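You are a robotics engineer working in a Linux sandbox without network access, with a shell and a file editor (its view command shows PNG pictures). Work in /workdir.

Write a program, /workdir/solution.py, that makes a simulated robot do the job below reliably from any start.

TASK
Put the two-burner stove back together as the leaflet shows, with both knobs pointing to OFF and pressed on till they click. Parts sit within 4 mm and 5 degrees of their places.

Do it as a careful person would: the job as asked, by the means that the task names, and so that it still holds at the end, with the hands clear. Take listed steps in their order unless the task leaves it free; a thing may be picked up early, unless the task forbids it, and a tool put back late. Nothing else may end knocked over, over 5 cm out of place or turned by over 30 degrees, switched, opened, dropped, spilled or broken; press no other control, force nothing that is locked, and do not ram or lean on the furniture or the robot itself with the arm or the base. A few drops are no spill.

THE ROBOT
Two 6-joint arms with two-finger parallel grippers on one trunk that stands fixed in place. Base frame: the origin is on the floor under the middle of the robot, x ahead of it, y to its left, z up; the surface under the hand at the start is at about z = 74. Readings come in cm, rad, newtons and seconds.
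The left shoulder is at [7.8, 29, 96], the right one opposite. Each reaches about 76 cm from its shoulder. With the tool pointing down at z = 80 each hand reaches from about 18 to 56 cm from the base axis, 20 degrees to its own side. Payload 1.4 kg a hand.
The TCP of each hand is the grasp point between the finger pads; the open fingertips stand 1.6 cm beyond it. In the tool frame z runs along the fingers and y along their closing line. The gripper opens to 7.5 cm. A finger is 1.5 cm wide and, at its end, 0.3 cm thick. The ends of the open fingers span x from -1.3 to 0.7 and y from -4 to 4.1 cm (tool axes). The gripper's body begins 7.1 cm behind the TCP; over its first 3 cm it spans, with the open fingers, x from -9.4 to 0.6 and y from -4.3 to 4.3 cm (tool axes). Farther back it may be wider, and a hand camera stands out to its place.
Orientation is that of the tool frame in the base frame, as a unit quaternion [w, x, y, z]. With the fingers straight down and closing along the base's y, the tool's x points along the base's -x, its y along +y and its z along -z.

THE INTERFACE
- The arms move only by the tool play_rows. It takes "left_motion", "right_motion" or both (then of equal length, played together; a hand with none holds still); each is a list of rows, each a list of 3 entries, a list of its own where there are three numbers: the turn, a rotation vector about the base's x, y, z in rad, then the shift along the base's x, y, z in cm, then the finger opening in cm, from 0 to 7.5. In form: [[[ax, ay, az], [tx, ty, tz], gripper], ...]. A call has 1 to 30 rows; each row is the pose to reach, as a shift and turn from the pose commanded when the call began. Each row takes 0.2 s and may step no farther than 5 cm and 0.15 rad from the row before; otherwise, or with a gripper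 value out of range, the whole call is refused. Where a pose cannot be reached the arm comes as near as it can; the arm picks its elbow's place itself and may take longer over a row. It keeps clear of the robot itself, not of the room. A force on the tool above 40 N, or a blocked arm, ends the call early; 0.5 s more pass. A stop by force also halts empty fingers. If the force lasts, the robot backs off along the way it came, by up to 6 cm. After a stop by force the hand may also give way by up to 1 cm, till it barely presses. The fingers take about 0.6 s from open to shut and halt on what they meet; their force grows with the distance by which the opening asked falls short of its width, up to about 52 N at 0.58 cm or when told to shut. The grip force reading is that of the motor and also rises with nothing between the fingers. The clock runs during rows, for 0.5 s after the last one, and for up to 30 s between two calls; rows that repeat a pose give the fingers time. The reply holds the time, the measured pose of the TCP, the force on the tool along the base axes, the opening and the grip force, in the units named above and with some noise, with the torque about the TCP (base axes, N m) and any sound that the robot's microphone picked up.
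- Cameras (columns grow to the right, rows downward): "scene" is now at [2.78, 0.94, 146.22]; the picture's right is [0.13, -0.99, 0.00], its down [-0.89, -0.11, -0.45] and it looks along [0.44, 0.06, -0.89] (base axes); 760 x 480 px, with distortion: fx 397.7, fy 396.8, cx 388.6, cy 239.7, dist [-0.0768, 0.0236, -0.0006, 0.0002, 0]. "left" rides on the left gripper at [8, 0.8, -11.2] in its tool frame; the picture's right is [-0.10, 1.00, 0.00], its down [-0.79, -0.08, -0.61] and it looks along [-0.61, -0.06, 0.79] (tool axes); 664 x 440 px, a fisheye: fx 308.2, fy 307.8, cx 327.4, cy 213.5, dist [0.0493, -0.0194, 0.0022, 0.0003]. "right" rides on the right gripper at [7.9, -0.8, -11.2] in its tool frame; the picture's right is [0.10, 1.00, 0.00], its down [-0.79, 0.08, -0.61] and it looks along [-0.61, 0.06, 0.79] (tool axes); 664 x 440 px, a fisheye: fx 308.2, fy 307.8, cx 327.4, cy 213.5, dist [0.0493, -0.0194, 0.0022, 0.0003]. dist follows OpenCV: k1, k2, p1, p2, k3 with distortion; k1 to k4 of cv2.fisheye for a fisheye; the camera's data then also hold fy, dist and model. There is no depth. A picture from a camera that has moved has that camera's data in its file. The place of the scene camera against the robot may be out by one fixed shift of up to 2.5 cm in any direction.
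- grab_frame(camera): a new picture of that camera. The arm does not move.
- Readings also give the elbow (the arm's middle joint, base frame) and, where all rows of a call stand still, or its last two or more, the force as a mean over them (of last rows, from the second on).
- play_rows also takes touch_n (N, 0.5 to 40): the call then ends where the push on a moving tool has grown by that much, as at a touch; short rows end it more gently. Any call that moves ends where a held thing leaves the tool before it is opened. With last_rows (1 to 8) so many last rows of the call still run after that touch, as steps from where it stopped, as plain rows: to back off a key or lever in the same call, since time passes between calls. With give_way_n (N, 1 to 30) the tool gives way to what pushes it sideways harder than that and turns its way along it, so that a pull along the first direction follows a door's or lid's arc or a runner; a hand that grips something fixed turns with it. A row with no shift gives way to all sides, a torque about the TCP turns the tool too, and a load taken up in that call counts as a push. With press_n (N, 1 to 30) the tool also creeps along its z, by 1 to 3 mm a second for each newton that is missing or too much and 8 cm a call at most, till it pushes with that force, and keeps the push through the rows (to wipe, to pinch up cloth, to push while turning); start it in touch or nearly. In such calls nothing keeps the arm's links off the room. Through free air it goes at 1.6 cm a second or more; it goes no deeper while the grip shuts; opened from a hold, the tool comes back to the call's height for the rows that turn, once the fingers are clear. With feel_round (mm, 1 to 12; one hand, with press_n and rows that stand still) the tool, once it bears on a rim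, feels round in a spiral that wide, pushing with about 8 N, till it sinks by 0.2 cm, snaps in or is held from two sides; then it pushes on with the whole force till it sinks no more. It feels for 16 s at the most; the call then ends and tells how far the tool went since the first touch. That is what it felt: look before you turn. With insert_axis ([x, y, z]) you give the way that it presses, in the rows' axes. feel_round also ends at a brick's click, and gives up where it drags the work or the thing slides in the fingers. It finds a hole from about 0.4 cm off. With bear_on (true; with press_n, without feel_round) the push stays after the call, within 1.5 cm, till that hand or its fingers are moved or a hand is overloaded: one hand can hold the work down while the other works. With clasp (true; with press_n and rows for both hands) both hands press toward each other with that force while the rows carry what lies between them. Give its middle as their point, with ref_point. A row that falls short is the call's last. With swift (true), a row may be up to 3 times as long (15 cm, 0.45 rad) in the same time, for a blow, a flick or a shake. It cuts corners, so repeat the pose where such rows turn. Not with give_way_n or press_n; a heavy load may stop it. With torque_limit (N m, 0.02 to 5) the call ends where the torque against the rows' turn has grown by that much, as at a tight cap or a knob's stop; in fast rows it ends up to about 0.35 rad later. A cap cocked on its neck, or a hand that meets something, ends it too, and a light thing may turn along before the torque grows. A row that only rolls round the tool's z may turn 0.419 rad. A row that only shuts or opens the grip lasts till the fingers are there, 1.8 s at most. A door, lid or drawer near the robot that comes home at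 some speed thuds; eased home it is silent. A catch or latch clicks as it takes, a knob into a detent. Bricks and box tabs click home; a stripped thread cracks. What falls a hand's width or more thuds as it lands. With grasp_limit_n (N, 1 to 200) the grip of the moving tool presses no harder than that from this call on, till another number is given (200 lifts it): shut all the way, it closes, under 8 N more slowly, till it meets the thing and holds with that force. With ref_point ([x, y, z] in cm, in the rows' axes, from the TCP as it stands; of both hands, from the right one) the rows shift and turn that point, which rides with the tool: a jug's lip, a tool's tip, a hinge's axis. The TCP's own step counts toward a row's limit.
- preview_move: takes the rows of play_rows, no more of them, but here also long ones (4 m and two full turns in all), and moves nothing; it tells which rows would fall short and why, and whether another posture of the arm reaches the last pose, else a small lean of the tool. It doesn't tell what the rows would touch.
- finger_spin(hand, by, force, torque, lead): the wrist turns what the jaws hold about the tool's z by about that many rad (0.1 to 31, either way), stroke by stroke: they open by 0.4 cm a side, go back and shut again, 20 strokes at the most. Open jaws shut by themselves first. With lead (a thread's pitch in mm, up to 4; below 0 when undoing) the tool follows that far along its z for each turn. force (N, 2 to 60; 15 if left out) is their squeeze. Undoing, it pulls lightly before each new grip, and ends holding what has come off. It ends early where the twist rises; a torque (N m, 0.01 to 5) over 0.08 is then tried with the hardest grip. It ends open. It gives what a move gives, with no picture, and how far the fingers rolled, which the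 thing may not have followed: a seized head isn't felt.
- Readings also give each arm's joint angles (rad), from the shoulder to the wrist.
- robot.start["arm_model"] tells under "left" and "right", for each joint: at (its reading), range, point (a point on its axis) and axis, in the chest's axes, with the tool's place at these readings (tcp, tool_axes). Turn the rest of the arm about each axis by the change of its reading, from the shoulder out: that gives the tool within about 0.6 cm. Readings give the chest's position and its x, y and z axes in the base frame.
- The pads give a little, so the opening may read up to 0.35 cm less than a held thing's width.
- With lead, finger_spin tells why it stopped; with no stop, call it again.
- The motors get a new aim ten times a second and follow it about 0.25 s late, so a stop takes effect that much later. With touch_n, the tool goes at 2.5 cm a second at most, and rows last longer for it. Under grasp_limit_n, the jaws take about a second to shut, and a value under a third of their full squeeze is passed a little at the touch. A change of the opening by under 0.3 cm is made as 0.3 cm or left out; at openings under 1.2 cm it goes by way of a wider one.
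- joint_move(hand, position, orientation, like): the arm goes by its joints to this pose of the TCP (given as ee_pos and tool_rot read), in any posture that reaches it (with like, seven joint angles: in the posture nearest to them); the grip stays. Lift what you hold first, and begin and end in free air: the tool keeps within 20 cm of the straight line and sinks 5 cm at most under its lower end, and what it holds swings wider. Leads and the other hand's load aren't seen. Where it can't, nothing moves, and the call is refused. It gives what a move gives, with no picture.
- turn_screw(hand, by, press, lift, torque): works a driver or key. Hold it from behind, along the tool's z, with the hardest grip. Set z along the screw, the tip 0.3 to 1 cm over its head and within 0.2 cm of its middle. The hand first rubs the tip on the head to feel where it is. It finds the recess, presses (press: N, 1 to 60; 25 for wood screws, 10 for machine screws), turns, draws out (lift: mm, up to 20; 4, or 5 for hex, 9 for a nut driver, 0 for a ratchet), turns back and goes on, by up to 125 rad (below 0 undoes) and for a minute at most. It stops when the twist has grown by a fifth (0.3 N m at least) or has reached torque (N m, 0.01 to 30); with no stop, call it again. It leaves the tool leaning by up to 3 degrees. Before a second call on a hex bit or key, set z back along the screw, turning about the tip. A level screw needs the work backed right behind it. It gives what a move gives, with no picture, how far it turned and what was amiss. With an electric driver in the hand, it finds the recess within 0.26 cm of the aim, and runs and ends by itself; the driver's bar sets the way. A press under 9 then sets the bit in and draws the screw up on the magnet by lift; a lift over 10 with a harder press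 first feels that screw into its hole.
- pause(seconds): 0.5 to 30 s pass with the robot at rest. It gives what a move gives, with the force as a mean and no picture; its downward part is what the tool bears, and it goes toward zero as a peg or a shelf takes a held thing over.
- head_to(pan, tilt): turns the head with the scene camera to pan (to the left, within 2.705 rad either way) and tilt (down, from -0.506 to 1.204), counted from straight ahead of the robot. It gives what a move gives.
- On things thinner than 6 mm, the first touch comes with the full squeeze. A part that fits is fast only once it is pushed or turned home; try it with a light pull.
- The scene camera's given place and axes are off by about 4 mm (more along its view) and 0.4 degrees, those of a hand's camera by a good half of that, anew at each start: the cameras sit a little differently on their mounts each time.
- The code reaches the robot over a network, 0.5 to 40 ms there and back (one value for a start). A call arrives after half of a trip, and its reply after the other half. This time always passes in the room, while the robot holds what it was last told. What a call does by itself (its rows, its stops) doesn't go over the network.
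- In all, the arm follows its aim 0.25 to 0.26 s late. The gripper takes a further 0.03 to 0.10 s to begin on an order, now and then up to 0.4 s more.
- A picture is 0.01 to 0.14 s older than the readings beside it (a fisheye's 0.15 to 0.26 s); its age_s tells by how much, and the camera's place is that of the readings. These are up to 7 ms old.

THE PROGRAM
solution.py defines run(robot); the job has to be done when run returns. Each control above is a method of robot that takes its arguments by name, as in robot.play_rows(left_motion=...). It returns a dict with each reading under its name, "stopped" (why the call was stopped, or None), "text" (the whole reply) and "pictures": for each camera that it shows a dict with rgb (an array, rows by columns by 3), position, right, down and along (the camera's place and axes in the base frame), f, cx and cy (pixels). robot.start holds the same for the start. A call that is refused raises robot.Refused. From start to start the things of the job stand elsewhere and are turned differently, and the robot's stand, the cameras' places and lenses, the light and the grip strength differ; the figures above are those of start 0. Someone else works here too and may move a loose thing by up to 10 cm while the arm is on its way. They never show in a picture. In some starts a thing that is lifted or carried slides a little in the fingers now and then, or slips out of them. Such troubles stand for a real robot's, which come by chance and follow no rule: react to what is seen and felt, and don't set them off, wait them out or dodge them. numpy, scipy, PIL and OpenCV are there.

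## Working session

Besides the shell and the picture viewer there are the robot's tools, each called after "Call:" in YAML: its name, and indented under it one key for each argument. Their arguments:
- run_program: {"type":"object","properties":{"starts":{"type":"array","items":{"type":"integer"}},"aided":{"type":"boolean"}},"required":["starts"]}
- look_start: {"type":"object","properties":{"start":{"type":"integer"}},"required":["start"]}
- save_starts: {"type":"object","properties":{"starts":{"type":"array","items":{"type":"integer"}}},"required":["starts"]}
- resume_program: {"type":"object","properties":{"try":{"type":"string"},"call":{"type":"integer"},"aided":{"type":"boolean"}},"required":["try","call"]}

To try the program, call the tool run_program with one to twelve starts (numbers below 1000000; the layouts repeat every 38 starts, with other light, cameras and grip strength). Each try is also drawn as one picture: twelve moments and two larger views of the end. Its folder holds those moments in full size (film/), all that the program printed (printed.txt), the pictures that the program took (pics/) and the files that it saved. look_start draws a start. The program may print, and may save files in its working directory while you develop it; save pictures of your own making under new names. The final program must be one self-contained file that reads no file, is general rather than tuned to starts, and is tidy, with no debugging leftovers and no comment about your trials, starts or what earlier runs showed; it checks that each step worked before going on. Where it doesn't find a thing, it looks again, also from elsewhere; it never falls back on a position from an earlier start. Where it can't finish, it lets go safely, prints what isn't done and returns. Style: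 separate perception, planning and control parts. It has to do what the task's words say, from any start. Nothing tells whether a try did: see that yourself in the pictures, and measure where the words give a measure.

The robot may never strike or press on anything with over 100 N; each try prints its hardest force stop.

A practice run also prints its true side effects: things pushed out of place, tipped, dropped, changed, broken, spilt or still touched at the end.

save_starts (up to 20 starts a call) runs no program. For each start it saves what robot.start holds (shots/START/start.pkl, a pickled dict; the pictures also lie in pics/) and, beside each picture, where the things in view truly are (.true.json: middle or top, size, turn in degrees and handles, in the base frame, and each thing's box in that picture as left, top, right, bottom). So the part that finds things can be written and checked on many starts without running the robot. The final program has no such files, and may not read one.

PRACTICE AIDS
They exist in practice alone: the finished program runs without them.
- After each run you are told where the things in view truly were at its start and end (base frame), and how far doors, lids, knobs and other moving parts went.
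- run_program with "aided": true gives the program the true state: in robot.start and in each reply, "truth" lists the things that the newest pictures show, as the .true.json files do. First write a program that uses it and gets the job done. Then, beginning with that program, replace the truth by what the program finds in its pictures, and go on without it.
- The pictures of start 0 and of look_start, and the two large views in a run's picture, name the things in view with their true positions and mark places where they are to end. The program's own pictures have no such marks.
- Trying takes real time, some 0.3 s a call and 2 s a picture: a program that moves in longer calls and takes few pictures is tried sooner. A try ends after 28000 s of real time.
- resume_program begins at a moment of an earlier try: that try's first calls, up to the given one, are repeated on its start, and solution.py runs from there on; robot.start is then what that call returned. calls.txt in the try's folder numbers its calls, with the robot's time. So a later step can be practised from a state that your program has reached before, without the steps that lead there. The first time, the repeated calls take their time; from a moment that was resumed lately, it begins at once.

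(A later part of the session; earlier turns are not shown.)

View /tmp/a.png

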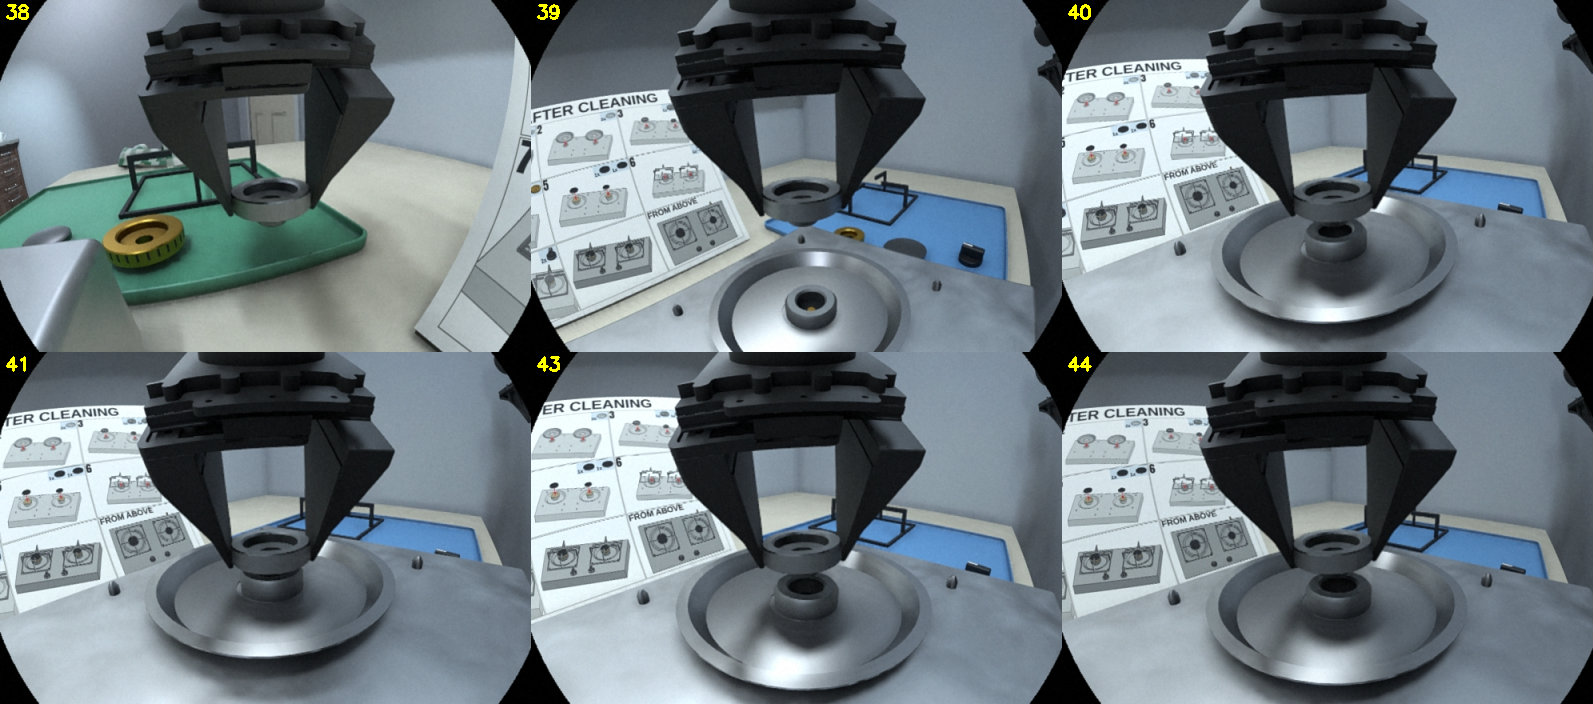

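```bash
cd /workdir/dev && sed -n 1,301p src/1_shapes.py; cat runlog.py; cat tail.py 2>/dev/null || cat src/tail.py
```

```text
# ======================================================================================
# The things: their edges as a camera sees them, and their bulk
# ======================================================================================
# An outline has one row for each edge point: place, tangent, outward direction,
# polarity (1 if the outside is brighter, -1 if darker, 0 if either) and weight.
# A colour is red, green and blue as multiples of a drip pan's.

ALLOY, BRASS, ENAMEL, BLACK = (1.27, 1.27, 1.27), (1.4, 1.08, 0.43), (0.72, 0.72, 0.72), (0.43, 0.43, 0.43)


def circle(height, radius, eye=None, half=0, centre=(0, 0), polarity=0, weight=1.0, step=0.3):
    """A level circle; half = 1 keeps the part that faces the eye, -1 the part behind."""
    angle = np.linspace(0, 2 * np.pi, max(10, int(2 * np.pi * radius / step)), endpoint=False)
    out = np.c_[np.cos(angle), np.sin(angle), 0 * angle]
    points = np.r_[centre, height] + radius * out
    rows = np.c_[points, np.cross(UP, out), out, np.tile((polarity, weight), (len(out), 1))]
    return rows[((eye - points) * out).sum(1) * half > 0] if half else rows


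def segment(start, end, out, polarity=0, weight=1.0, step=0.6):
    start, along = np.asarray(start, float), np.subtract(end, start)
    count = max(2, int(norm(along) / step))
    points = start + np.outer((np.arange(count) + 0.5) / count, along)
    return np.c_[points, np.tile(np.r_[along / norm(along), out, polarity, weight], (count, 1))]


def post_outline(centre, radius, height, eye):
    """The foot and both flanks of a small dark post."""
    toward = eye[:2] - centre
    rows = [circle(0, radius, eye, 1, centre, polarity=1)]
    for sign in (1, -1):
        angle = np.arctan2(toward[1], toward[0]) + sign * np.arccos(min(radius / norm(toward), 1))
        out = np.array([np.cos(angle), np.sin(angle), 0])
        foot = np.r_[centre, 0.05] + radius * out
        rows.append(segment(foot, foot + UP * height, out, 1, step=height / 3.1))
    return np.vstack(rows)


@dataclass
class Box:
    low: np.ndarray
    high: np.ndarray

    def __post_init__(self):
        self.low, self.high = np.sort([self.low, self.high], axis=0).astype(float)

    def hides(self, points, eye, margin):
        ray = eye - points + 1e-9
        a, b = (self.low - margin - points) / ray, (self.high + margin - points) / ray
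        enter, leave = np.minimum(a, b).max(1), np.maximum(a, b).min(1)
        return (enter < leave) & (leave > 0) & (enter < 1)

    def distance(self, points):
        return np.maximum(self.low - points, points - self.high).max(-1)

    def outline(self, eye, polarity, step=0.6):
        rows, corners = [], np.array([self.low, self.high])
        for a, i, j in product(range(3), (0, 1), (0, 1)):
            b, c = (a + 1) % 3, (a + 2) % 3
            start, out = self.low.copy(), np.zeros(3)
            start[b], start[c], out[b], out[c] = corners[i, b], corners[j, c], 2 * i - 1, 2 * j - 1
            facing = (eye - start) * out > 0
            if facing[b] != facing[c]:
                end = np.where(np.arange(3) == a, self.high, start)
                rows.append(segment(start, end, out, polarity, step=step))
        return np.vstack(rows)


@dataclass
class Disc:
    radius: float
    bottom: float
    top: float
    centre: tuple = (0, 0)
    hollow: float = -np.inf     # radius of a round opening

    def hides(self, points, eye, margin):
        ray, start = eye - points + 1e-9, points[:, :2] - self.centre
        a, b = ((z - points[:, 2]) / ray[:, 2] for z in (self.bottom, self.top))
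        enter, leave = np.maximum(np.minimum(a, b), 0), np.minimum(np.maximum(a, b), 1)
        nearest = np.clip(-(start * ray[:, :2]).sum(1) / (ray[:, :2] ** 2).sum(1), enter, leave)
        least, *ends = (norm(start + share[:, None] * ray[:, :2], axis=1) for share in (nearest, enter, leave))
        return (enter < leave) & (least < self.radius + margin) & (np.maximum(*ends) > self.hollow - margin)

    def distance(self, points):
        radius = norm(points[..., :2] - self.centre, axis=-1)
        beside = np.maximum(radius - self.radius, self.hollow - radius)
        return np.maximum(beside, np.maximum(self.bottom - points[..., 2], points[..., 2] - self.top))


def seen_through(rows, eye, height, radius):
    """Those rows that the eye sees through a level round opening."""
    share = (height - rows[:, 2]) / (eye[2] - rows[:, 2])
    return rows[norm(rows[:, :2] + share[:, None] * (eye[:2] - rows[:, :2]), axis=1) < radius - 0.12]


class Stove:
    HALF = np.array([13.45, 23.4])
    HEIGHT = 6.2
    PIN_OFFSET = 7.38
    BORE = {"left": 1.39, "right": 1.10}
    BURNER = {side: np.array([3.23, 12.0 * sign]) for side, sign in SIDE.items()}
    STEM = {side: np.array([-10.26, 5.0 * sign]) for side, sign in SIDE.items()}
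    radius = 24

    def __init__(self):
        self.pins = [burner + self.PIN_OFFSET * np.array(corner)
                     for burner in self.BURNER.values() for corner in product((1, -1), repeat=2)]
        self.solids = ([Box(np.r_[-self.HALF, -self.HEIGHT], np.r_[self.HALF, -0.25])]
                       + [Disc(1.9, 0, 1.2, centre) for centre in self.BURNER.values()]
                       + [Disc(0.4, 0, 0.9, centre) for centre in self.pins]
                       + [Disc(0.3, 0, 1.4, centre) for centre in self.STEM.values()])

    def outline(self, eye):
        x, y = self.HALF
        rows = [post_outline(pin, 0.385, 0.55, eye) for pin in self.pins]
        for side, sign in SIDE.items():
            burner, stem = self.BURNER[side], self.STEM[side]
            rows += [segment((sign * x, -y, -0.2), (sign * x, y, -0.2), sign * AHEAD, weight=0.3),
                     segment((-x, sign * y, -0.2), (x, sign * y, -0.2), sign * ACROSS, weight=0.3),
                     circle(1.1, self.BORE[side], centre=burner, polarity=1),
                     circle(1.1, 1.87, eye, -1, burner),
                     circle(0, 1.91, eye, 1, burner, polarity=1),
                     post_outline(stem, 0.3, 1.1, eye),
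                     circle(0, 0.35, centre=stem + (0, 2.737), polarity=1),
                     circle(0, 0.17, centre=stem + (-1.847, 2.275), polarity=1, weight=0.5)]
        return np.vstack(rows)


class Tray:
    HALF, FLOOR, HEIGHT, WALL = np.array([19.5, 16.0]), 0.4, 1.2, 0.5
    radius = 20

    def __init__(self):
        (x, y), top = self.HALF, self.HEIGHT
        self.whole = Box((-x, -y, 0), (x, y, top))
        self.solids = [wall for sign in (1, -1) for wall in (Box((sign * x, -y, 0), (sign * (x - self.WALL), y, top)),
                                                             Box((-x, sign * y, 0), (x, sign * (y - self.WALL), top)))]

    def outline(self, eye):
        return self.whole.outline(eye, 0)


class Leaflet:
    """A board that leans away from the stove; its frame lies in the middle of its foot."""
    HALF, TOP, STAND = 21.0, np.array([16.7, 0, 24.0]), 2.6
    radius = np.inf

    def __init__(self):
        self.solids = [self]

    def distance(self, points):
        normal = np.cross(self.TOP, ACROSS) / norm(self.TOP)
        return np.maximum(np.abs(points[..., 1]) - self.HALF, points @ normal)

    def outline(self, eye):
        ends = [self.HALF * ACROSS, -self.HALF * ACROSS]
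        return np.vstack([segment(*ends, -AHEAD)] + [segment(end, end + 0.7 * self.TOP, end / self.HALF) for end in ends])


class Trunk:
    """The beam that carries the robot's arms, and their feet, in the base frame."""
    radius = np.inf
    solids = [Box((-20, -42.5, 70), (16.8, 42.5, 89.4))] + [Disc(6, 89, 101, (6, 30 * sign)) for sign in SIDE.values()]


class Wall:
    """The wall at the table's right end, as seen from the stove's middle."""
    radius = np.inf
    solids = [Box((-100, -120, -100), (100, -79, 100))]


class Pan:
    period = 0
    radius, height = 7.2, 1.2
    solids = [Disc(radius, 0.1, height, hollow=5.74), Disc(5.74, 0, 0.1, hollow=2.05)]

    def outline(self, eye):
        floor = np.vstack([circle(0.1, 5.74, step=0.5), circle(0.1, 2.05)])
        return np.vstack([circle(1.2, self.radius, step=0.5), circle(1.19, 6.55, step=0.5),
                          seen_through(floor, eye, 1.2, 6.55)])


@dataclass(eq=False)
class Socket:
    """A burner cup or flame ring: a band with a spigot below it and a recess on top."""
    colour: tuple
    radius: float
    height: float
    band_bottom: float
    recess_radius: float
    recess_floor: float
    period = 0

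    def __post_init__(self):
        self.solids = [Disc(self.radius, self.band_bottom, self.height)]

    def outline(self, eye):
        rim = self.height - 0.05
        afar = int(eye[2] > 45)     # from afar, the shaded back of the recess is what tells the size
        floor = np.vstack([circle(self.recess_floor, self.recess_radius - 0.15, eye, -1, polarity=-afar, weight=0.4 + 0.6 * afar),
                           circle(self.recess_floor, 0.71, polarity=afar, step=0.12)])
        return np.vstack([circle(rim, self.radius, eye, -1, step=0.15),
                          circle(rim, self.radius, eye, 1, weight=0.5),
                          circle(self.band_bottom, self.radius, eye, 1, weight=0.2),
                          circle(rim - 0.03, self.recess_radius, eye, 1, weight=0.5),
                          circle(rim - 0.03, self.recess_radius, eye, -1, polarity=afar, weight=0.5 + afar),
                          seen_through(floor, eye, rim, self.recess_radius)])


@dataclass(eq=False)
class Cap:
    radius: float
    colour, period = ENAMEL, 0
    height, band_bottom = 1.2, 0.45

    def __post_init__(self):
        self.solids = [Disc(self.radius, self.band_bottom, 1.05)]

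    def outline(self, eye):
        return np.vstack([circle(1.0, self.radius, eye, -1, step=0.2),
                          circle(self.band_bottom, self.radius, eye, 1, weight=0.6, step=0.2),
                          circle(0.85, self.radius - 0.05, eye, 1, weight=0.3, step=0.2)])


class Support:
    """A square frame with four uprights whose prongs point to its middle."""
    period = np.pi / 2
    radius, height = 8.5, 5.15
    solids = [Box(*(np.array(box) @ turn(UP * quarter * np.pi / 2).T))
              for box, quarter in product([[(7.9, -8.5, 0), (8.5, 8.5, 0.51)],
                                           [(7.73, -0.227, 0.51), (8.48, 0.227, 5.15)],
                                           [(2.63, -0.227, 4.32), (8.48, 0.227, 5.15)]], range(4))]

    def outline(self, eye):
        rows = []
        for box in self.solids:
            edge = box.outline(eye, 1)
            hidden = [other.hides(edge[:, :3], eye, 0.08) for other in self.solids if other is not box]
            rows.append(edge[~np.any(hidden, axis=0)])
        return np.vstack(rows)


class Knob:
    """A disc with a fin along x, whose white pointer lies on the +x half."""
    colour, period = BLACK, 2 * np.pi
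    radius, height = 1.8, 2.3
    fin = Box((-1.6, -0.53, 0.72), (1.6, 0.53, 2.3))
    solids = [Disc(radius, 0, 0.72), fin]

    def outline(self, eye):
        disc = np.vstack([circle(0.72, self.radius, eye, -1, polarity=1, step=0.2),
                          circle(0, self.radius, eye, 1, polarity=1, weight=0.5, step=0.2)])
        fin = self.fin.outline(eye, 0, 0.25)
        fin = fin[fin[:, 2] > 0.8]
        against_disc = self.solids[0].hides(2 * fin[:, :3] - eye, eye, 0)
        fin[:, 10] = np.where(against_disc, 0.3, 1)
        pointer = [segment((0.21, y, 2.3), (1.4, y, 2.3), np.sign(y) * ACROSS, -1, step=0.15)
                   for y in (0.126, -0.126)]
        return np.vstack([disc[~self.fin.hides(disc[:, :3], eye, 0.08)], fin, *pointer,
                          segment((0.21, -0.06, 2.3), (0.21, 0.06, 2.3), -AHEAD, -1)])


@dataclass(eq=False)
class Fingers:
    """The two fingers in the tool's frame; the hand's camera faces their side at x = NEAR."""
    opening: float
    TIP, NEAR, FAR = 1.65, 0.63, -0.65
    FLARE = 0.72                                            # widening toward -x for each cm from the tip
    THICKNESS = ((TIP, 0.3), (-1.04, 0.77), (-3.8, 1.92))   # (z, thickness)
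    solids = ()

    def outline(self, eye):
        rows = []
        for sign in (1, -1):
            inner, out = sign * (self.opening / 2 + 0.03), sign * ACROSS
            tip, bend, root = [(self.NEAR, inner + sign * thickness, z) for z, thickness in self.THICKNESS]
            near, far = (self.NEAR, inner, self.TIP), (self.FAR, inner, self.TIP)
            rows += [segment(root, bend, out, 1, 0.5, 0.25), segment(bend, tip, out, 1, 1, 0.22),
                     segment(tip, near, UP, 1, 2), segment(near, far, -out, 1, 0.5, 0.3),
                     segment(far, far - 3.6 * np.array([self.FLARE, 0, 1]), -out, 1, 0.5, 0.37)]
        return np.vstack(rows)

    def hulls(self):
        """Convex pieces that cover what the hand's own camera sees of the gripper."""
        x, half = self.NEAR, self.opening / 2
        pieces = [[(x, y, z) for y, z in product((4.4, -4.4), (-7, -14))],
                  [(x, half + y, z) for y, z in product((2.4, -3.55), (-6, -8))]]
        blade = [(x, 0, self.TIP), (x, 0.3, self.TIP), (x, 0.77, -1), (x, 0, -6), (-6.5, 0, -6), (self.FAR, 0, self.TIP)]
        root = [(x, 0.77, -1), (x, 2.45, -5), (x, 2.45, -7), (x, 0, -7), (x, 0, -1)]
        pieces += [(np.array(piece) + half * ACROSS) * (1, sign, 1) for piece in (blade, root) for sign in (1, -1)]
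        return [np.array(piece) for piece in pieces]


STOVE, TRAY, LEAFLET, TRUNK, WALL = Stove(), Tray(), Leaflet(), Trunk(), Wall()
PAN, SUPPORT, KNOB = Pan(), Support(), Knob()
CUP = {"left": Socket(ALLOY, 2.9, 2.1, 0.95, 2.38, 1.38), "right": Socket(ALLOY, 2.3, 2.1, 0.95, 1.74, 1.38)}
RING = {"left": Socket(BRASS, 3.0, 1.7, 0.6, 2.09, 0.97), "right": Socket(BRASS, 2.4, 1.7, 0.6, 1.46, 0.97)}
CAP = {"left": Cap(3.1), "right": Cap(2.5)}


import pickle,glob,cv2,numpy as np
def log(run):
    d=glob.glob(f'/workdir/runs/{run}*')[0] if not glob.glob(f'/workdir/runs/{run}') else f'/workdir/runs/{run}'
    L=pickle.load(open(d+'/log.pkl','rb')); F=sorted(glob.glob(d+'/pics/*.png'),key=lambda f:int(f.split('/')[-1].split('_')[0]))[3:]
    class Lazy(dict):
        def __missing__(s,k): return cv2.imread(s['file'])[...,::-1]
    i=0
    for n,k,r,_ in L:
        if n=='grab_frame':
            p=r['pictures'][k['camera']]; r['pictures'][k['camera']]=Lazy(p,file=F[i]); i+=1
    return L

# ---------------- DEV TAIL ----------------
import pickle, traceback, time
KK = np.r_[[1 / DEG] * 3, 1, 1, 1]
np.set_printoptions(precision=2, suppress=True, linewidth=200)
_LOG, _OUT, _TRUTH = [], [], {}
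def note(*a):
    _OUT.append(f"[{len(_LOG)},{sum(e[0]=='grab_frame' for e in _LOG)-1}] " + " ".join(f"{x:.2f}" if isinstance(x, (float, np.floating)) else str(x) for x in a))
class _Rec:
    def __init__(s, r): s.r = r; s.start = r.start; s.Refused = r.Refused
    def __getattr__(s, n):
        def f(**k):
            r = getattr(s.r, n)(**k); _LOG.append((n, k, dict(r, pictures={c: {a: b for a, b in p.items() if a != 'rgb'} for c, p in (r.get('pictures') or {}).items()}), None))
            for t in r.get('truth') or []:
                if t['name'] in ('two-burner stove', 'stove leaflet') or 'tray' in t['name']: continue
                old = _TRUTH.setdefault(t['name'], [])
                if n == 'grab_frame' and not any(np.allclose(o, t['centre'], atol=.3) for o in old):
                    if len(_LOG) > 30: note('      T', t['name'], t['centre'], t.get('tilt'))
                    old.append(t['centre'])
            extra = [l for l in r.get('text', '').split('\n') if any(w in l.lower() for w in ('sound', 'heard', 'click', 'thud', 'reach', 'slid', 'left the'))]
            extra = [l for l in extra if l != r.get('stopped')]
            if r.get('stopped') or extra: note('   !!', n, (r.get('stopped') or '').split(';')[0], extra)
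            return r
        return f
_run = run
def run(robot):
    try: _run(_Rec(robot))
    except Exception: print(traceback.format_exc()[-1500:])
    finally:
        note('cpu', time.process_time())
        open('notes.txt', 'w').write('\n'.join(_OUT) + '\n'); pickle.dump(_LOG, open('log.pkl', 'wb'))
```

```bash
cd /workdir/dev && cat src/2_perception.py
```

```text
# ======================================================================================
# Perception
# ======================================================================================

GAMMA = 2.2
HELD_RIM_BIAS = 0.11        # between the fingers, a round part shows this much too far from the camera
LEAST_SCORE = {PAN: 0.45, SUPPORT: 0.6, KNOB: 0.5, CAP["left"]: 0.5, CAP["right"]: 0.5}


def sample(image, pixels):
    u, v = pixels[..., 0].astype(np.float32), pixels[..., 1].astype(np.float32)
    return cv2.remap(image, u, v, cv2.INTER_LINEAR, borderMode=cv2.BORDER_REPLICATE)


class View:
    """One picture with its lens and the camera's pose."""

    def __init__(self, picture):
        rgb = picture["rgb"].astype(np.float32)
        self.image = cv2.GaussianBlur(rgb, (0, 0), 0.7)
        self.light = cv2.GaussianBlur(255 * (rgb / 255) ** GAMMA, (0, 0), 0.6)
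        self.focal = np.array([picture["f"], picture.get("fy", picture["f"])])
        self.centre = np.array([picture["cx"], picture["cy"]])
        self.distortion = np.array(picture.get("dist", np.zeros(5)), float)
        self.fisheye = picture.get("model") == "fisheye"
        axes = np.array([picture["right"], picture["down"], picture["along"]], float).T
        self.camera = pose(picture["position"], Rotation.from_matrix(axes).as_matrix())
        self.usable = np.zeros(rgb.shape[:2], np.uint8)
        self.usable[3:-3, 3:-3] = 1
        if self.fisheye:
            v, u = np.indices(self.usable.shape)
            self.usable[np.hypot(u - self.centre[0], v - self.centre[1]) > 1.07 * self.focal[0]] = 0

    @property
    def eye(self):
        return self.camera[:3, 3]

    def project(self, points):
        x, y, z = np.moveaxis((points - self.eye) @ self.camera[:3, :3], -1, 0)
        k = self.distortion
        if self.fisheye:
            radius = np.hypot(x, y) + 1e-9
            angle = np.arctan2(radius, z)
            scale = angle * np.polyval(np.r_[k[3::-1], 1], np.minimum(angle ** 2, 2.5)) / radius
            return np.stack([x * scale, y * scale], -1) * self.focal + self.centre
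        x, y = x / np.maximum(z, 1e-3), y / np.maximum(z, 1e-3)
        square = np.minimum(x * x + y * y, 2.5)
        scale = np.polyval([k[4], k[1], k[0], 1], square) + 2 * (k[2] * y + k[3] * x)
        return np.stack([x * scale + k[3] * square, y * scale + k[2] * square], -1) * self.focal + self.centre

    def shows(self, pixels):
        u, v = np.moveaxis(np.clip(np.round(pixels), 0, np.array(self.usable.shape[::-1]) - 1).astype(int), -1, 0)
        return self.usable[v, u] > 0

    def leave_out(self, corners, margin=4):
        """Ignore the part of the picture that a convex body covers."""
        rim = np.vstack([corners + (np.roll(corners, 1, 0) - corners) * share for share in (0, 0.33, 0.66)])
        hull = cv2.convexHull(self.project(rim).round().astype(np.int32))
        cv2.fillConvexPoly(self.usable, hull, 0)
        cv2.polylines(self.usable, [hull], True, 0, 2 * margin + 1)


@dataclass
class Sighting:
    pose: np.ndarray
    score: float = 0.0          # share of the visible outline that lies on edges in the picture
    seen: float = 0.0           # share of the outline that is visible
    covariance: np.ndarray = None

    def merit(self):
        return self.score * min(1, 2 * self.seen)


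def visible_outline(view, frame, bodies, blockers):
    """The visible outline of bodies, given as (shape, pose in frame), and its share of the whole."""
    placed = [(shape, frame @ local) for shape, local in bodies]
    pieces, total = [], 0.0
    for index, (shape, place) in enumerate(placed):
        rows = shape.outline(carried(inv(place), view.eye))
        points = carried(place, rows[:, :3])
        keep = view.shows(view.project(points))
        for other, other_place in placed[:index] + placed[index + 1:] + list(blockers):
            local, eye = carried(inv(other_place), points), carried(inv(other_place), view.eye)
            for solid in other.solids[:1] if other is STOVE else other.solids:
                keep &= ~solid.hides(local, eye, 0.1)
        local = bodies[index][1]
        total += rows[:, 10].sum()
        pieces.append(np.c_[carried(local, rows[:, :3]), rows[:, 3:6] @ local[:3, :3].T,
                            rows[:, 6:9] @ local[:3, :3].T, rows[:, 9:]][keep])
    rows = np.vstack(pieces)
    return rows, rows[:, 10].sum() / total


def edges_near(view, rows, frame, reach):
    """Along each row's normal in the picture: where edges lie (px) and how clear they are."""
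    pixels = view.project(carried(frame, rows[:, :3]))
    tangent = view.project(carried(frame, rows[:, :3] + 0.02 * rows[:, 3:6])) - pixels
    tangent /= norm(tangent, axis=1, keepdims=True) + 1e-9
    outward = view.project(carried(frame, rows[:, :3] + 0.02 * rows[:, 6:9])) - pixels
    normal = tangent[:, ::-1] * (1, -1)
    normal *= np.where((outward * normal).sum(1) < 0, -1, 1)[:, None]
    steps = np.arange(-reach - 3, reach + 4.0)
    across = pixels[:, None] + steps[:, None] * normal[:, None]
    profile = np.mean([sample(view.light, across + s * tangent[:, None]) for s in (-1, 0, 1)], axis=0)
    slope = (profile[:, 2:] - profile[:, :-2]) / 2
    size = np.sqrt((slope ** 2).mean(2))
    before, here, after = size[:, :-2], size[:, 1:-1], size[:, 2:]
    peak = (here >= before) & (here > after) & (slope[:, 1:-1].sum(2) * rows[:, 9, None] >= 0)
    offset = steps[2:-2] + np.where(peak, 0.5 * (before - after) / np.minimum(before - 2 * here + after, -1e-6), 0)
    grey = (profile[:, 2:-2].mean(2) / 255 + 1e-4) ** (1 / GAMMA)
    contrast = here / (GAMMA * grey ** (GAMMA - 1)) / (7.6 * grey + 1.5)
    return pixels, normal, offset, np.where(peak & (contrast > 0.5), contrast ** 2 / (1 + contrast ** 2), 0)


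def fit(view, bodies, guess, doubt, blockers=(), pivot=None, reaches=(8, 5, 3, 2, 2), start=None):
    """Move rigidly joined bodies from a guessed pose till their outline lies on the picture's edges.

    doubt is the guess's covariance: three turns about the pivot, then three shifts.
    """
    pivot = guess[:3, 3] if pivot is None else pivot
    prior, frame = inv(doubt), guess if start is None else start
    step = np.r_[turn_of(frame @ inv(guess)), carried(frame @ inv(guess), pivot) - pivot]
    for reach in reaches:
        rows, seen = visible_outline(view, frame, bodies, blockers)
        if len(rows) < 10:
            return Sighting(guess)
        origin, normal, offset, clarity = edges_near(view, rows, frame, reach)
        for width in reach * np.array([0.6, 0.45, 0.35]):
            points = carried(frame, rows[:, :3])
            pixels = view.project(points)
            by_shift = np.stack([((view.project(points + 0.01 * axis) - pixels) * normal).sum(1) / 0.01
                                 for axis in np.eye(3)], 1)
            jacobian = np.c_[np.cross(points - pivot - step[3:], by_shift), by_shift]
            misses = offset - ((pixels - origin) * normal).sum(1)[:, None]
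            matches = clarity * np.exp(-0.5 * (misses / width) ** 2)
            best = np.arange(len(rows)), matches.argmax(1)
            weight = matches[best] * rows[:, 10]
            weighted = jacobian.T * weight / (2 * width) ** 2
            information = weighted @ jacobian + prior
            step = step + np.linalg.solve(information, weighted @ misses[best] - prior @ step)
            frame = pose(pivot + step[3:], turn(step[:3])) @ pose(-pivot) @ guess
    return Sighting(frame, weight.sum() / rows[:, 10].sum(), seen, inv(information))


def fit_from_around(view, bodies, guess, doubt, blockers=(), pivot=None, enough=0.7, sizes=(1,)):
    """Like fit, but also from starts to each side of the guess, unless one is good enough."""
    pivot = guess[:3, 3] if pivot is None else pivot
    best, steps = Sighting(guess), np.linalg.cholesky(doubt).T
    for step in np.vstack([np.zeros(6)] + [sign * size * steps for size in sizes for sign in (1, -1)]):
        start = pose(pivot + step[3:], turn(step[:3])) @ pose(-pivot) @ guess
        sighting = fit(view, bodies, start, doubt, blockers, pivot, (12, 8, 5, 3, 2, 2))
        best = max(best, sighting, key=lambda option: option.score)
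        if best.score > enough:
            break
    return fit(view, bodies, guess, doubt, blockers, pivot, (2, 2), best.pose) if best.score else best


def spread(lean, yaw, shift, rise):
    """A covariance from how far a pose may be out, in degrees and cm."""
    return np.diag([lean * DEG, lean * DEG, yaw * DEG, shift, shift, rise]) ** 2


def alone(shape):
    return [(shape, np.eye(4))]


class TopView:
    """The picture laid onto level planes over a patch of the table, for a search by templates."""

    def __init__(self, view, centre, half, cell):
        self.view, self.cell, self.planes = view, cell, {}
        self.layer = 0.2 if view.fisheye else 0.7       # a low camera needs the planes closer together
        self.grid = np.stack(np.meshgrid(*(c + np.arange(-h, h, cell) for c, h in zip(centre, half)),
                                         indexing="ij"), -1)

    def edges(self, height):
        """Edge direction, as cosine and sine of the doubled angle, weighted by clarity."""
        if height not in self.planes:
            pixels = self.view.project(np.dstack([self.grid, np.full(self.grid.shape[:2], height)]))
            top = sample(self.view.image, pixels)
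            dx, dy = cv2.Sobel(top, -1, 0, 1) / 8, cv2.Sobel(top, -1, 1, 0) / 8
            usable = cv2.erode(self.view.shows(pixels).astype(np.uint8), np.ones((3, 3), np.uint8))
            scale = usable / ((dx * dx + dy * dy).mean(2) + (0.03 * top.mean(2) + 1.5) ** 2)
            self.planes[height] = (dx * dx - dy * dy).mean(2) * scale, (2 * dx * dy).mean(2) * scale
        return self.planes[height]

    def match(self, rows, floor, yaw):
        """How well the level edges among the rows match with their origin at each cell."""
        rows = rows[np.abs(rows[:, 5]) < 0.5]
        rotation, layers = turn(UP * yaw), np.round((floor + rows[:, 2]) / self.layer)
        cells = np.round((rows[:, :3] @ rotation.T)[:, :2] / self.cell).astype(int)
        tangent = rows[:, 3:6] @ rotation.T
        angle, size, score = 2 * np.arctan2(tangent[:, 0], -tangent[:, 1]), np.abs(cells).max(0), 0
        for layer in np.unique(layers):
            share = rows[:, 10] * (layers == layer) / rows[:, 10].sum()
            for plane, wave in zip(self.edges(self.layer * layer), (np.cos, np.sin)):
                kernel = np.zeros(2 * size + 1, np.float32)
                np.add.at(kernel, tuple((cells + size).T), wave(angle) * share)
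                score = score + cv2.filter2D(plane, -1, kernel, borderType=cv2.BORDER_CONSTANT)
        return score

    def candidates(self, shape, floor, yaws, count):
        """The upright poses of a shape that match best, as (match, pose)."""
        rows = shape.outline(UP * 100)
        scores = np.array([self.match(rows, floor, yaw) for yaw in yaws])
        best, found, clear = scores.max(0), [], int(1.5 / self.cell)
        for _ in range(count):
            i, j = np.unravel_index(best.argmax(), best.shape)
            found.append((best[i, j], upright(np.r_[self.grid[i, j], floor], yaws[scores[:, i, j].argmax()])))
            cv2.circle(best, (int(j), int(i)), clear, -1, -1)
        return found


def surface_colour(view, shape, frame):
    """The middling colour of a round part's top, or None if too little of it shows."""
    height = {PAN: 0.1, KNOB: 0.72}.get(shape, shape.height - 0.2)
    pixels = view.project(carried(frame, np.vstack([circle(height, shape.radius * share) for share in (0.5, 0.7)])[:, :3]))
    pixels = pixels[view.shows(pixels)]
    return np.median(sample(view.image, pixels[None])[0], axis=0) + 1 if len(pixels) > 5 else None


def colour_mismatch(view, shape, frame, grey=None):
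    """How unlike its kind a small part's colour is; grey is a drip pan's colour to the same camera."""
    if shape in (PAN, SUPPORT):
        return 0.0
    colour = surface_colour(view, shape, frame)
    if colour is None or ((colour[0] - colour[2]) / colour.sum() > 0.14) != (shape.colour is BRASS):
        return 2.0
    if grey is None:
        return 0.0
    miss = np.log(colour / grey / shape.colour)
    return norm(miss - miss.mean()) * (0.4 if shape.colour is BRASS else 1) + max(abs(miss.mean()) - 0.25, 0)


def trial_yaws(shape):
    return np.arange(0, shape.period, (4 if shape is SUPPORT else 15) * DEG) if shape.period else np.zeros(1)


def find_stove_from_hand(view, expected):
    """The stove in a hand camera's picture while that camera's pose may be out by several degrees."""
    given, found = view.camera, []
    for lean in product((-3 * DEG, 0, 3 * DEG), repeat=2):
        view.camera = nudged(given, np.r_[lean, 0, 0, 0, 0])
        top = TopView(view, expected[:2, 3], STOVE.HALF + 9, 0.3)
        yaws = yaw_of(expected) + np.arange(-6, 7, 1.5) * DEG
        found += [(match, given @ inv(view.camera) @ guess) for match, guess in top.candidates(STOVE, expected[2, 3], yaws, 1)]
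    view.camera = given
    found.sort(key=lambda candidate: -candidate[0])
    return max((fit(view, alone(STOVE), guess, spread(3, 2, 1, 2), reaches=(14, 10, 7, 5, 3, 2, 2))
                for _, guess in found[:5]), key=lambda sighting: sighting.score)


def find_stove_from_above(view):
    """The stove in the scene camera's picture."""
    top = TopView(view, (45, 0), (40, 50), 0.35)
    found = [candidate for height in (78, 80, 82)
             for candidate in top.candidates(STOVE, height, np.arange(-16, 17, 2) * DEG, 2)]
    found.sort(key=lambda candidate: -candidate[0])
    return max((fit(view, alone(STOVE), guess, spread(0.4, 2, 1, 2)) for _, guess in found[:3]),
               key=lambda sighting: sighting.score)


def find_leaflet(view, stove):
    stand = raised(stove, LEAFLET.STAND - STOVE.HEIGHT)
    guesses = [stand @ upright((x, y, 0), yaw * DEG) for x, y, yaw in product(range(15, 28, 2), (-3, 3), (-6, 0, 6))]
    return max((fit(view, alone(LEAFLET), guess, spread(0.1, 3, 2, 0.1), [(STOVE, stove)], reaches=(12, 6, 3, 2))
                for guess in guesses), key=lambda sighting: sighting.score).pose


def find_trays(view, stove):
    """The poses of the trays that show to either side of the stove."""
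    for sign in SIDE.values():
        top = TopView(view, stove[:2, 3] + (3, 43 * sign), (34, 30), 0.35)
        guesses = top.candidates(TRAY, stove[2, 3] - STOVE.HEIGHT, np.arange(-16, 17, 2) * DEG, 2)
        tray = max((fit(view, alone(TRAY), guess, spread(0.2, 3, 1, 0.1), [(STOVE, stove)]) for _, guess in guesses),
                   key=Sighting.merit)
        if tray.score > 0.5:
            yield levelled(tray.pose)


@dataclass(eq=False)
class Part:
    name: str
    shape: object
    side: str                   # of the burner or stem that it belongs to
    seat: np.ndarray            # its place in the stove's frame
    plunge: float               # how far it sinks into or round what takes it
    base: "Part" = None         # the part that it rests on
    pose: np.ndarray = None     # where it was last seen; None if unknown or in a hand
    home: bool = False          # it was felt or heard to go all the way down at its seat
    seated: bool = False        # and was seen to stay there


def parts_in_order():
    """The twelve parts, step by step as the leaflet shows them."""
    stacks = []
    for side, size in (("left", "large"), ("right", "small")):
        def on_burner(height):
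            return pose(np.r_[STOVE.BURNER[side], height])
        cup = Part(f"{size} burner cup", CUP[side], side, on_burner(0.23), 0.95)
        ring = Part(f"{size} flame ring", RING[side], side, on_burner(1.67), 0.6, cup)
        stacks.append([Part(f"{side} drip pan", PAN, side, on_burner(0), 1.2), cup, ring,
                       Part(f"{size} burner cap", CAP[side], side, on_burner(2.85), 0.45, ring),
                       Part(f"{side} pan support", SUPPORT, side, on_burner(0), 1.2),
                       Part(f"{side} knob", KNOB, side, pose(np.r_[STOVE.STEM[side], 0.18]), 1.2)])
    return [part for step in zip(*stacks) for part in step]


@dataclass
class World:
    """What is known of the table, in the frame of the scene camera's first picture, levelled."""
    stove: np.ndarray
    fixtures: list = field(default_factory=list)        # (shape, pose) of trays and leaflet
    parts: list = field(default_factory=parts_in_order)
    misses: list = field(default_factory=list)          # (shape, pose) that a close look didn't bear out
    grey: np.ndarray = None                             # a drip pan's colour to the scene camera, off the stove

    def floor_at(self, point):
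        """The height of the stove's top, a tray's floor or the table under a point."""
        def covers(shape, frame):
            return (np.abs(carried(inv(frame), np.r_[point[:2], 0])[:2]) < shape.HALF).all()
        if covers(STOVE, self.stove):
            return self.stove[2, 3]
        on_tray = any(covers(shape, frame) for shape, frame in self.fixtures if shape is TRAY)
        return self.stove[2, 3] - STOVE.HEIGHT + TRAY.FLOOR * on_tray

    def on_burner(self, frame):
        return any(apart(self.stove @ pose(np.r_[burner, 0]), frame) < 2.5 for burner in STOVE.BURNER.values())

    def things(self, without=None):
        return [(STOVE, self.stove)] + [(part.shape, part.pose) for part in self.parts
                                        if part.pose is not None and part is not without]

    def assembly(self, without=None):
        """The stove and what sits on it, in the stove's frame."""
        return alone(STOVE) + [(part.shape, inv(self.stove) @ part.pose) for part in self.parts
                               if part.seated and part is not without]

    def move_stove(self, frame):
        for part in self.parts:
            if part.seated:
                part.pose = frame @ inv(self.stove) @ part.pose
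        self.stove = frame

    def place_for(self, part):
        """Where a part is to go, in the stove's frame: midway between its seat and what it rests on."""
        place = part.seat.copy()
        if part.base is not None:
            place[:2, 3] += 0.6 * (inv(self.stove) @ part.base.pose - part.base.seat)[:2, 3]
        return place

    def rivals(self, part, frame):
        """The other parts that are believed to be where this one shows."""
        return [other for other in self.parts if other.pose is not None and other is not part
                and apart(other.pose, frame) < (1.0 if other.seated and other.shape is not part.shape else 3.0)]

    def is_free_for(self, part, frame, beyond_doubt=False):
        """Whether a sighting could be this part, rather than a print on the leaflet or another thing."""
        for shape, place in self.fixtures:
            x, y, _ = carried(inv(place), frame[:3, 3])
            if shape is LEAFLET and x > 0 and abs(y) < LEAFLET.HALF + 0.2 * x:
                return False
        return all(beyond_doubt and not other.seated for other in self.rivals(part, frame))


def spots_in(view, top, world, parts, last):
    """The places where any of the parts may show in a scene picture, each as {shape: (worth, pose)}."""
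    floors = (world.stove[2, 3] - STOVE.HEIGHT + TRAY.FLOOR, world.stove[2, 3])
    spots = []
    for shape in dict.fromkeys(part.shape for part in parts):
        known = [last[part] for part in parts if part.shape is shape and part in last]
        guesses = [guess for floor in floors for _, guess in top.candidates(shape, floor, trial_yaws(shape), 12)
                   if abs(world.floor_at(guess[:3, 3]) - floor) < 1 and not world.on_burner(guess)]
        for guess in known + [guess for guess in guesses if world.is_free_for(parts[0], guess)]:
            sighting = fit(view, alone(shape), guess, spread(2, 8, 0.4, 0.2), reaches=(3, 2, 2))
            worth = (sighting.score - LEAST_SCORE.get(shape, 0.3)
                     + 0.08 * any(apart(frame, sighting.pose) < 1.5 for frame in known)
                     - 0.2 * sum(other is shape and apart(frame, sighting.pose) < 2 for other, frame in world.misses)
                     - 0.5 * colour_mismatch(view, shape, sighting.pose, world.grey))
            if worth > 0:
                spot = next((spot for spot in spots for _, frame in spot.values()
                             if apart(frame, sighting.pose) < max(shape.radius, 3)), None)
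                if spot is None:
                    spots.append(spot := {})
                if worth > spot.get(shape, (0,))[0]:
                    spot[shape] = worth, sighting.pose
    return spots


def survey(view, world, wanted):
    """Look for the wanted parts in a scene picture. One that doesn't show elsewhere keeps its last pose."""
    top = TopView(view, world.stove[:2, 3] + (6, 0), (44, 78), 0.2)
    last = {part: part.pose for part in wanted if part.pose is not None}
    for part in wanted:
        part.pose = None
    for group in ([PAN], [SUPPORT], [*RING.values(), *CAP.values(), *CUP.values(), KNOB]):
        parts = [part for part in wanted if part.shape in group]
        spots = spots_in(view, top, world, parts, last)
        worths = np.zeros((len(parts), len(spots)))
        for (i, part), (j, spot) in product(enumerate(parts), enumerate(spots)):
            if part.shape in spot:
                worth, frame = spot[part.shape]
                worths[i, j] = 1 + worth - 1e-4 * apart(last.get(part, world.stove @ part.seat), frame)
        for i, j in zip(*linear_sum_assignment(worths, maximize=True)):
            if worths[i, j] > 0:
                frame = spots[j][parts[i].shape][1]
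                note("survey", parts[i].name, frame[:2, 3], worths[i, j] - 1, np.sort(worths[i])[::-1][:4] - 1)
                parts[i].pose = upright(np.r_[frame[:2, 3], world.floor_at(frame[:3, 3])], yaw_of(frame))
        if world.grey is None:
            greys = [surface_colour(view, PAN, part.pose) for part in parts if part.shape is PAN and part.pose is not None]
            world.grey = np.mean(greys, axis=0) if greys and all(grey is not None for grey in greys) else None
    for part, frame in last.items():
        if part.pose is None or apart(part.pose, frame) < 1.5:
            part.pose = frame


def as_it_lies(frame):
    """A part's pose, levelled unless it clearly leans."""
    return frame if lean_of(frame) > 4.5 * DEG else levelled(frame)


def find_part(view, world, part, around, half=13):
    """A part within half of a point in a hand camera's picture; None if it doesn't show."""
    shape, blockers = part.shape, world.things(without=part)
    top, table = TopView(view, around[:2], np.full(2, half + shape.radius), 0.15), world.stove[2, 3] - STOVE.HEIGHT
    near, everywhere = around[2] + np.array([0, 0.7, -0.6]), table + np.array([0.3, 1.5, 6.2, 7.2, 8.2])
    for floors, lean in ((near, 4), (near, 15), (everywhere, 4)):
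        doubt = spread(lean, 8, 0.6, 0.5)
        guesses = [guess for floor in floors for _, guess in top.candidates(shape, floor, trial_yaws(shape), 3)]
        sightings = [fit(view, alone(shape), guess, doubt, blockers) for guess in guesses]
        for sighting in sorted(sightings, key=Sighting.merit, reverse=True)[:4]:
            sighting = fit_from_around(view, alone(shape), sighting.pose, doubt, blockers, enough=0.55)
            point = sighting.pose[:3, 3]
            note("  candidate", part.name, point, sighting.score, sighting.seen, lean_of(sighting.pose) / DEG)
            if convincing(view, shape, sighting) and -1.2 < point[2] - world.floor_at(point) < 4.5:
                if norm(point - around) < 1.2:
                    return as_it_lies(sighting.pose)
                if (sighting.merit() > LEAST_SCORE.get(shape, 0.45) + 0.13
                        and world.is_free_for(part, sighting.pose, beyond_doubt=sighting.score > 0.7)):
                    for other in world.rivals(part, sighting.pose):
                        other.pose = None
                    return as_it_lies(sighting.pose)
    return None


def convincing(view, shape, sighting):
    return (sighting.score > LEAST_SCORE.get(shape, 0.45) and sighting.seen > 0.3
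            and colour_mismatch(view, shape, sighting.pose) < 0.5)


def follow_part(view, shape, expected, doubt, blockers=(), pivot=None):
    """A part close to where it is expected; None if it isn't there."""
    sighting = fit_from_around(view, alone(shape), expected, doubt, blockers, pivot, sizes=(1, 2))
    note("  follow", type(shape).__name__, gap(expected, sighting.pose) * KK, sighting.score, sighting.seen)
    return sighting.pose if convincing(view, shape, sighting) else None


def follow_held(view, shape, expected, doubt, tool):
    """A part in the fingers; None if it doesn't show."""
    seen = follow_part(view, shape, expected, doubt, pivot=tool[:3, 3])
    if seen is None or not isinstance(shape, (Socket, Cap)):
        return seen
    toward_eye = (view.eye - seen[:3, 3]) * (1, 1, 0)
    return pose(toward_eye / norm(toward_eye) * HELD_RIM_BIAS) @ seen


def see_seated(view, world, part):
    """A part's pose if a hand camera's picture agrees with its being in its seat, else None."""
    seat = world.stove @ part.seat
    seen = follow_part(view, part.shape, seat, spread(3, 3, 0.3, 0.05), world.things(without=part))
    if seen is None:
        return None
    miss = gap(seat, seen)
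    note("  seat", part.name, miss * KK)
    askew = part.shape.period and abs(miss[2]) > 4 * DEG
    return seen if norm(miss[3:5]) < 0.38 and norm(miss[:2]) < 4.5 * DEG and not askew else None


def shows_in_place(view, world, part):
    """Whether a scene picture shows a part where it is known to be."""
    sighting = fit(view, alone(part.shape), part.pose, spread(2, 3, 0.3, 0.05), world.things(without=part), reaches=(3, 2, 2))
    note("  final", part.name, sighting.score, sighting.seen, gap(part.pose, sighting.pose) * KK)
    return sighting.score > 0.3 and apart(sighting.pose, part.pose) < 0.6
```

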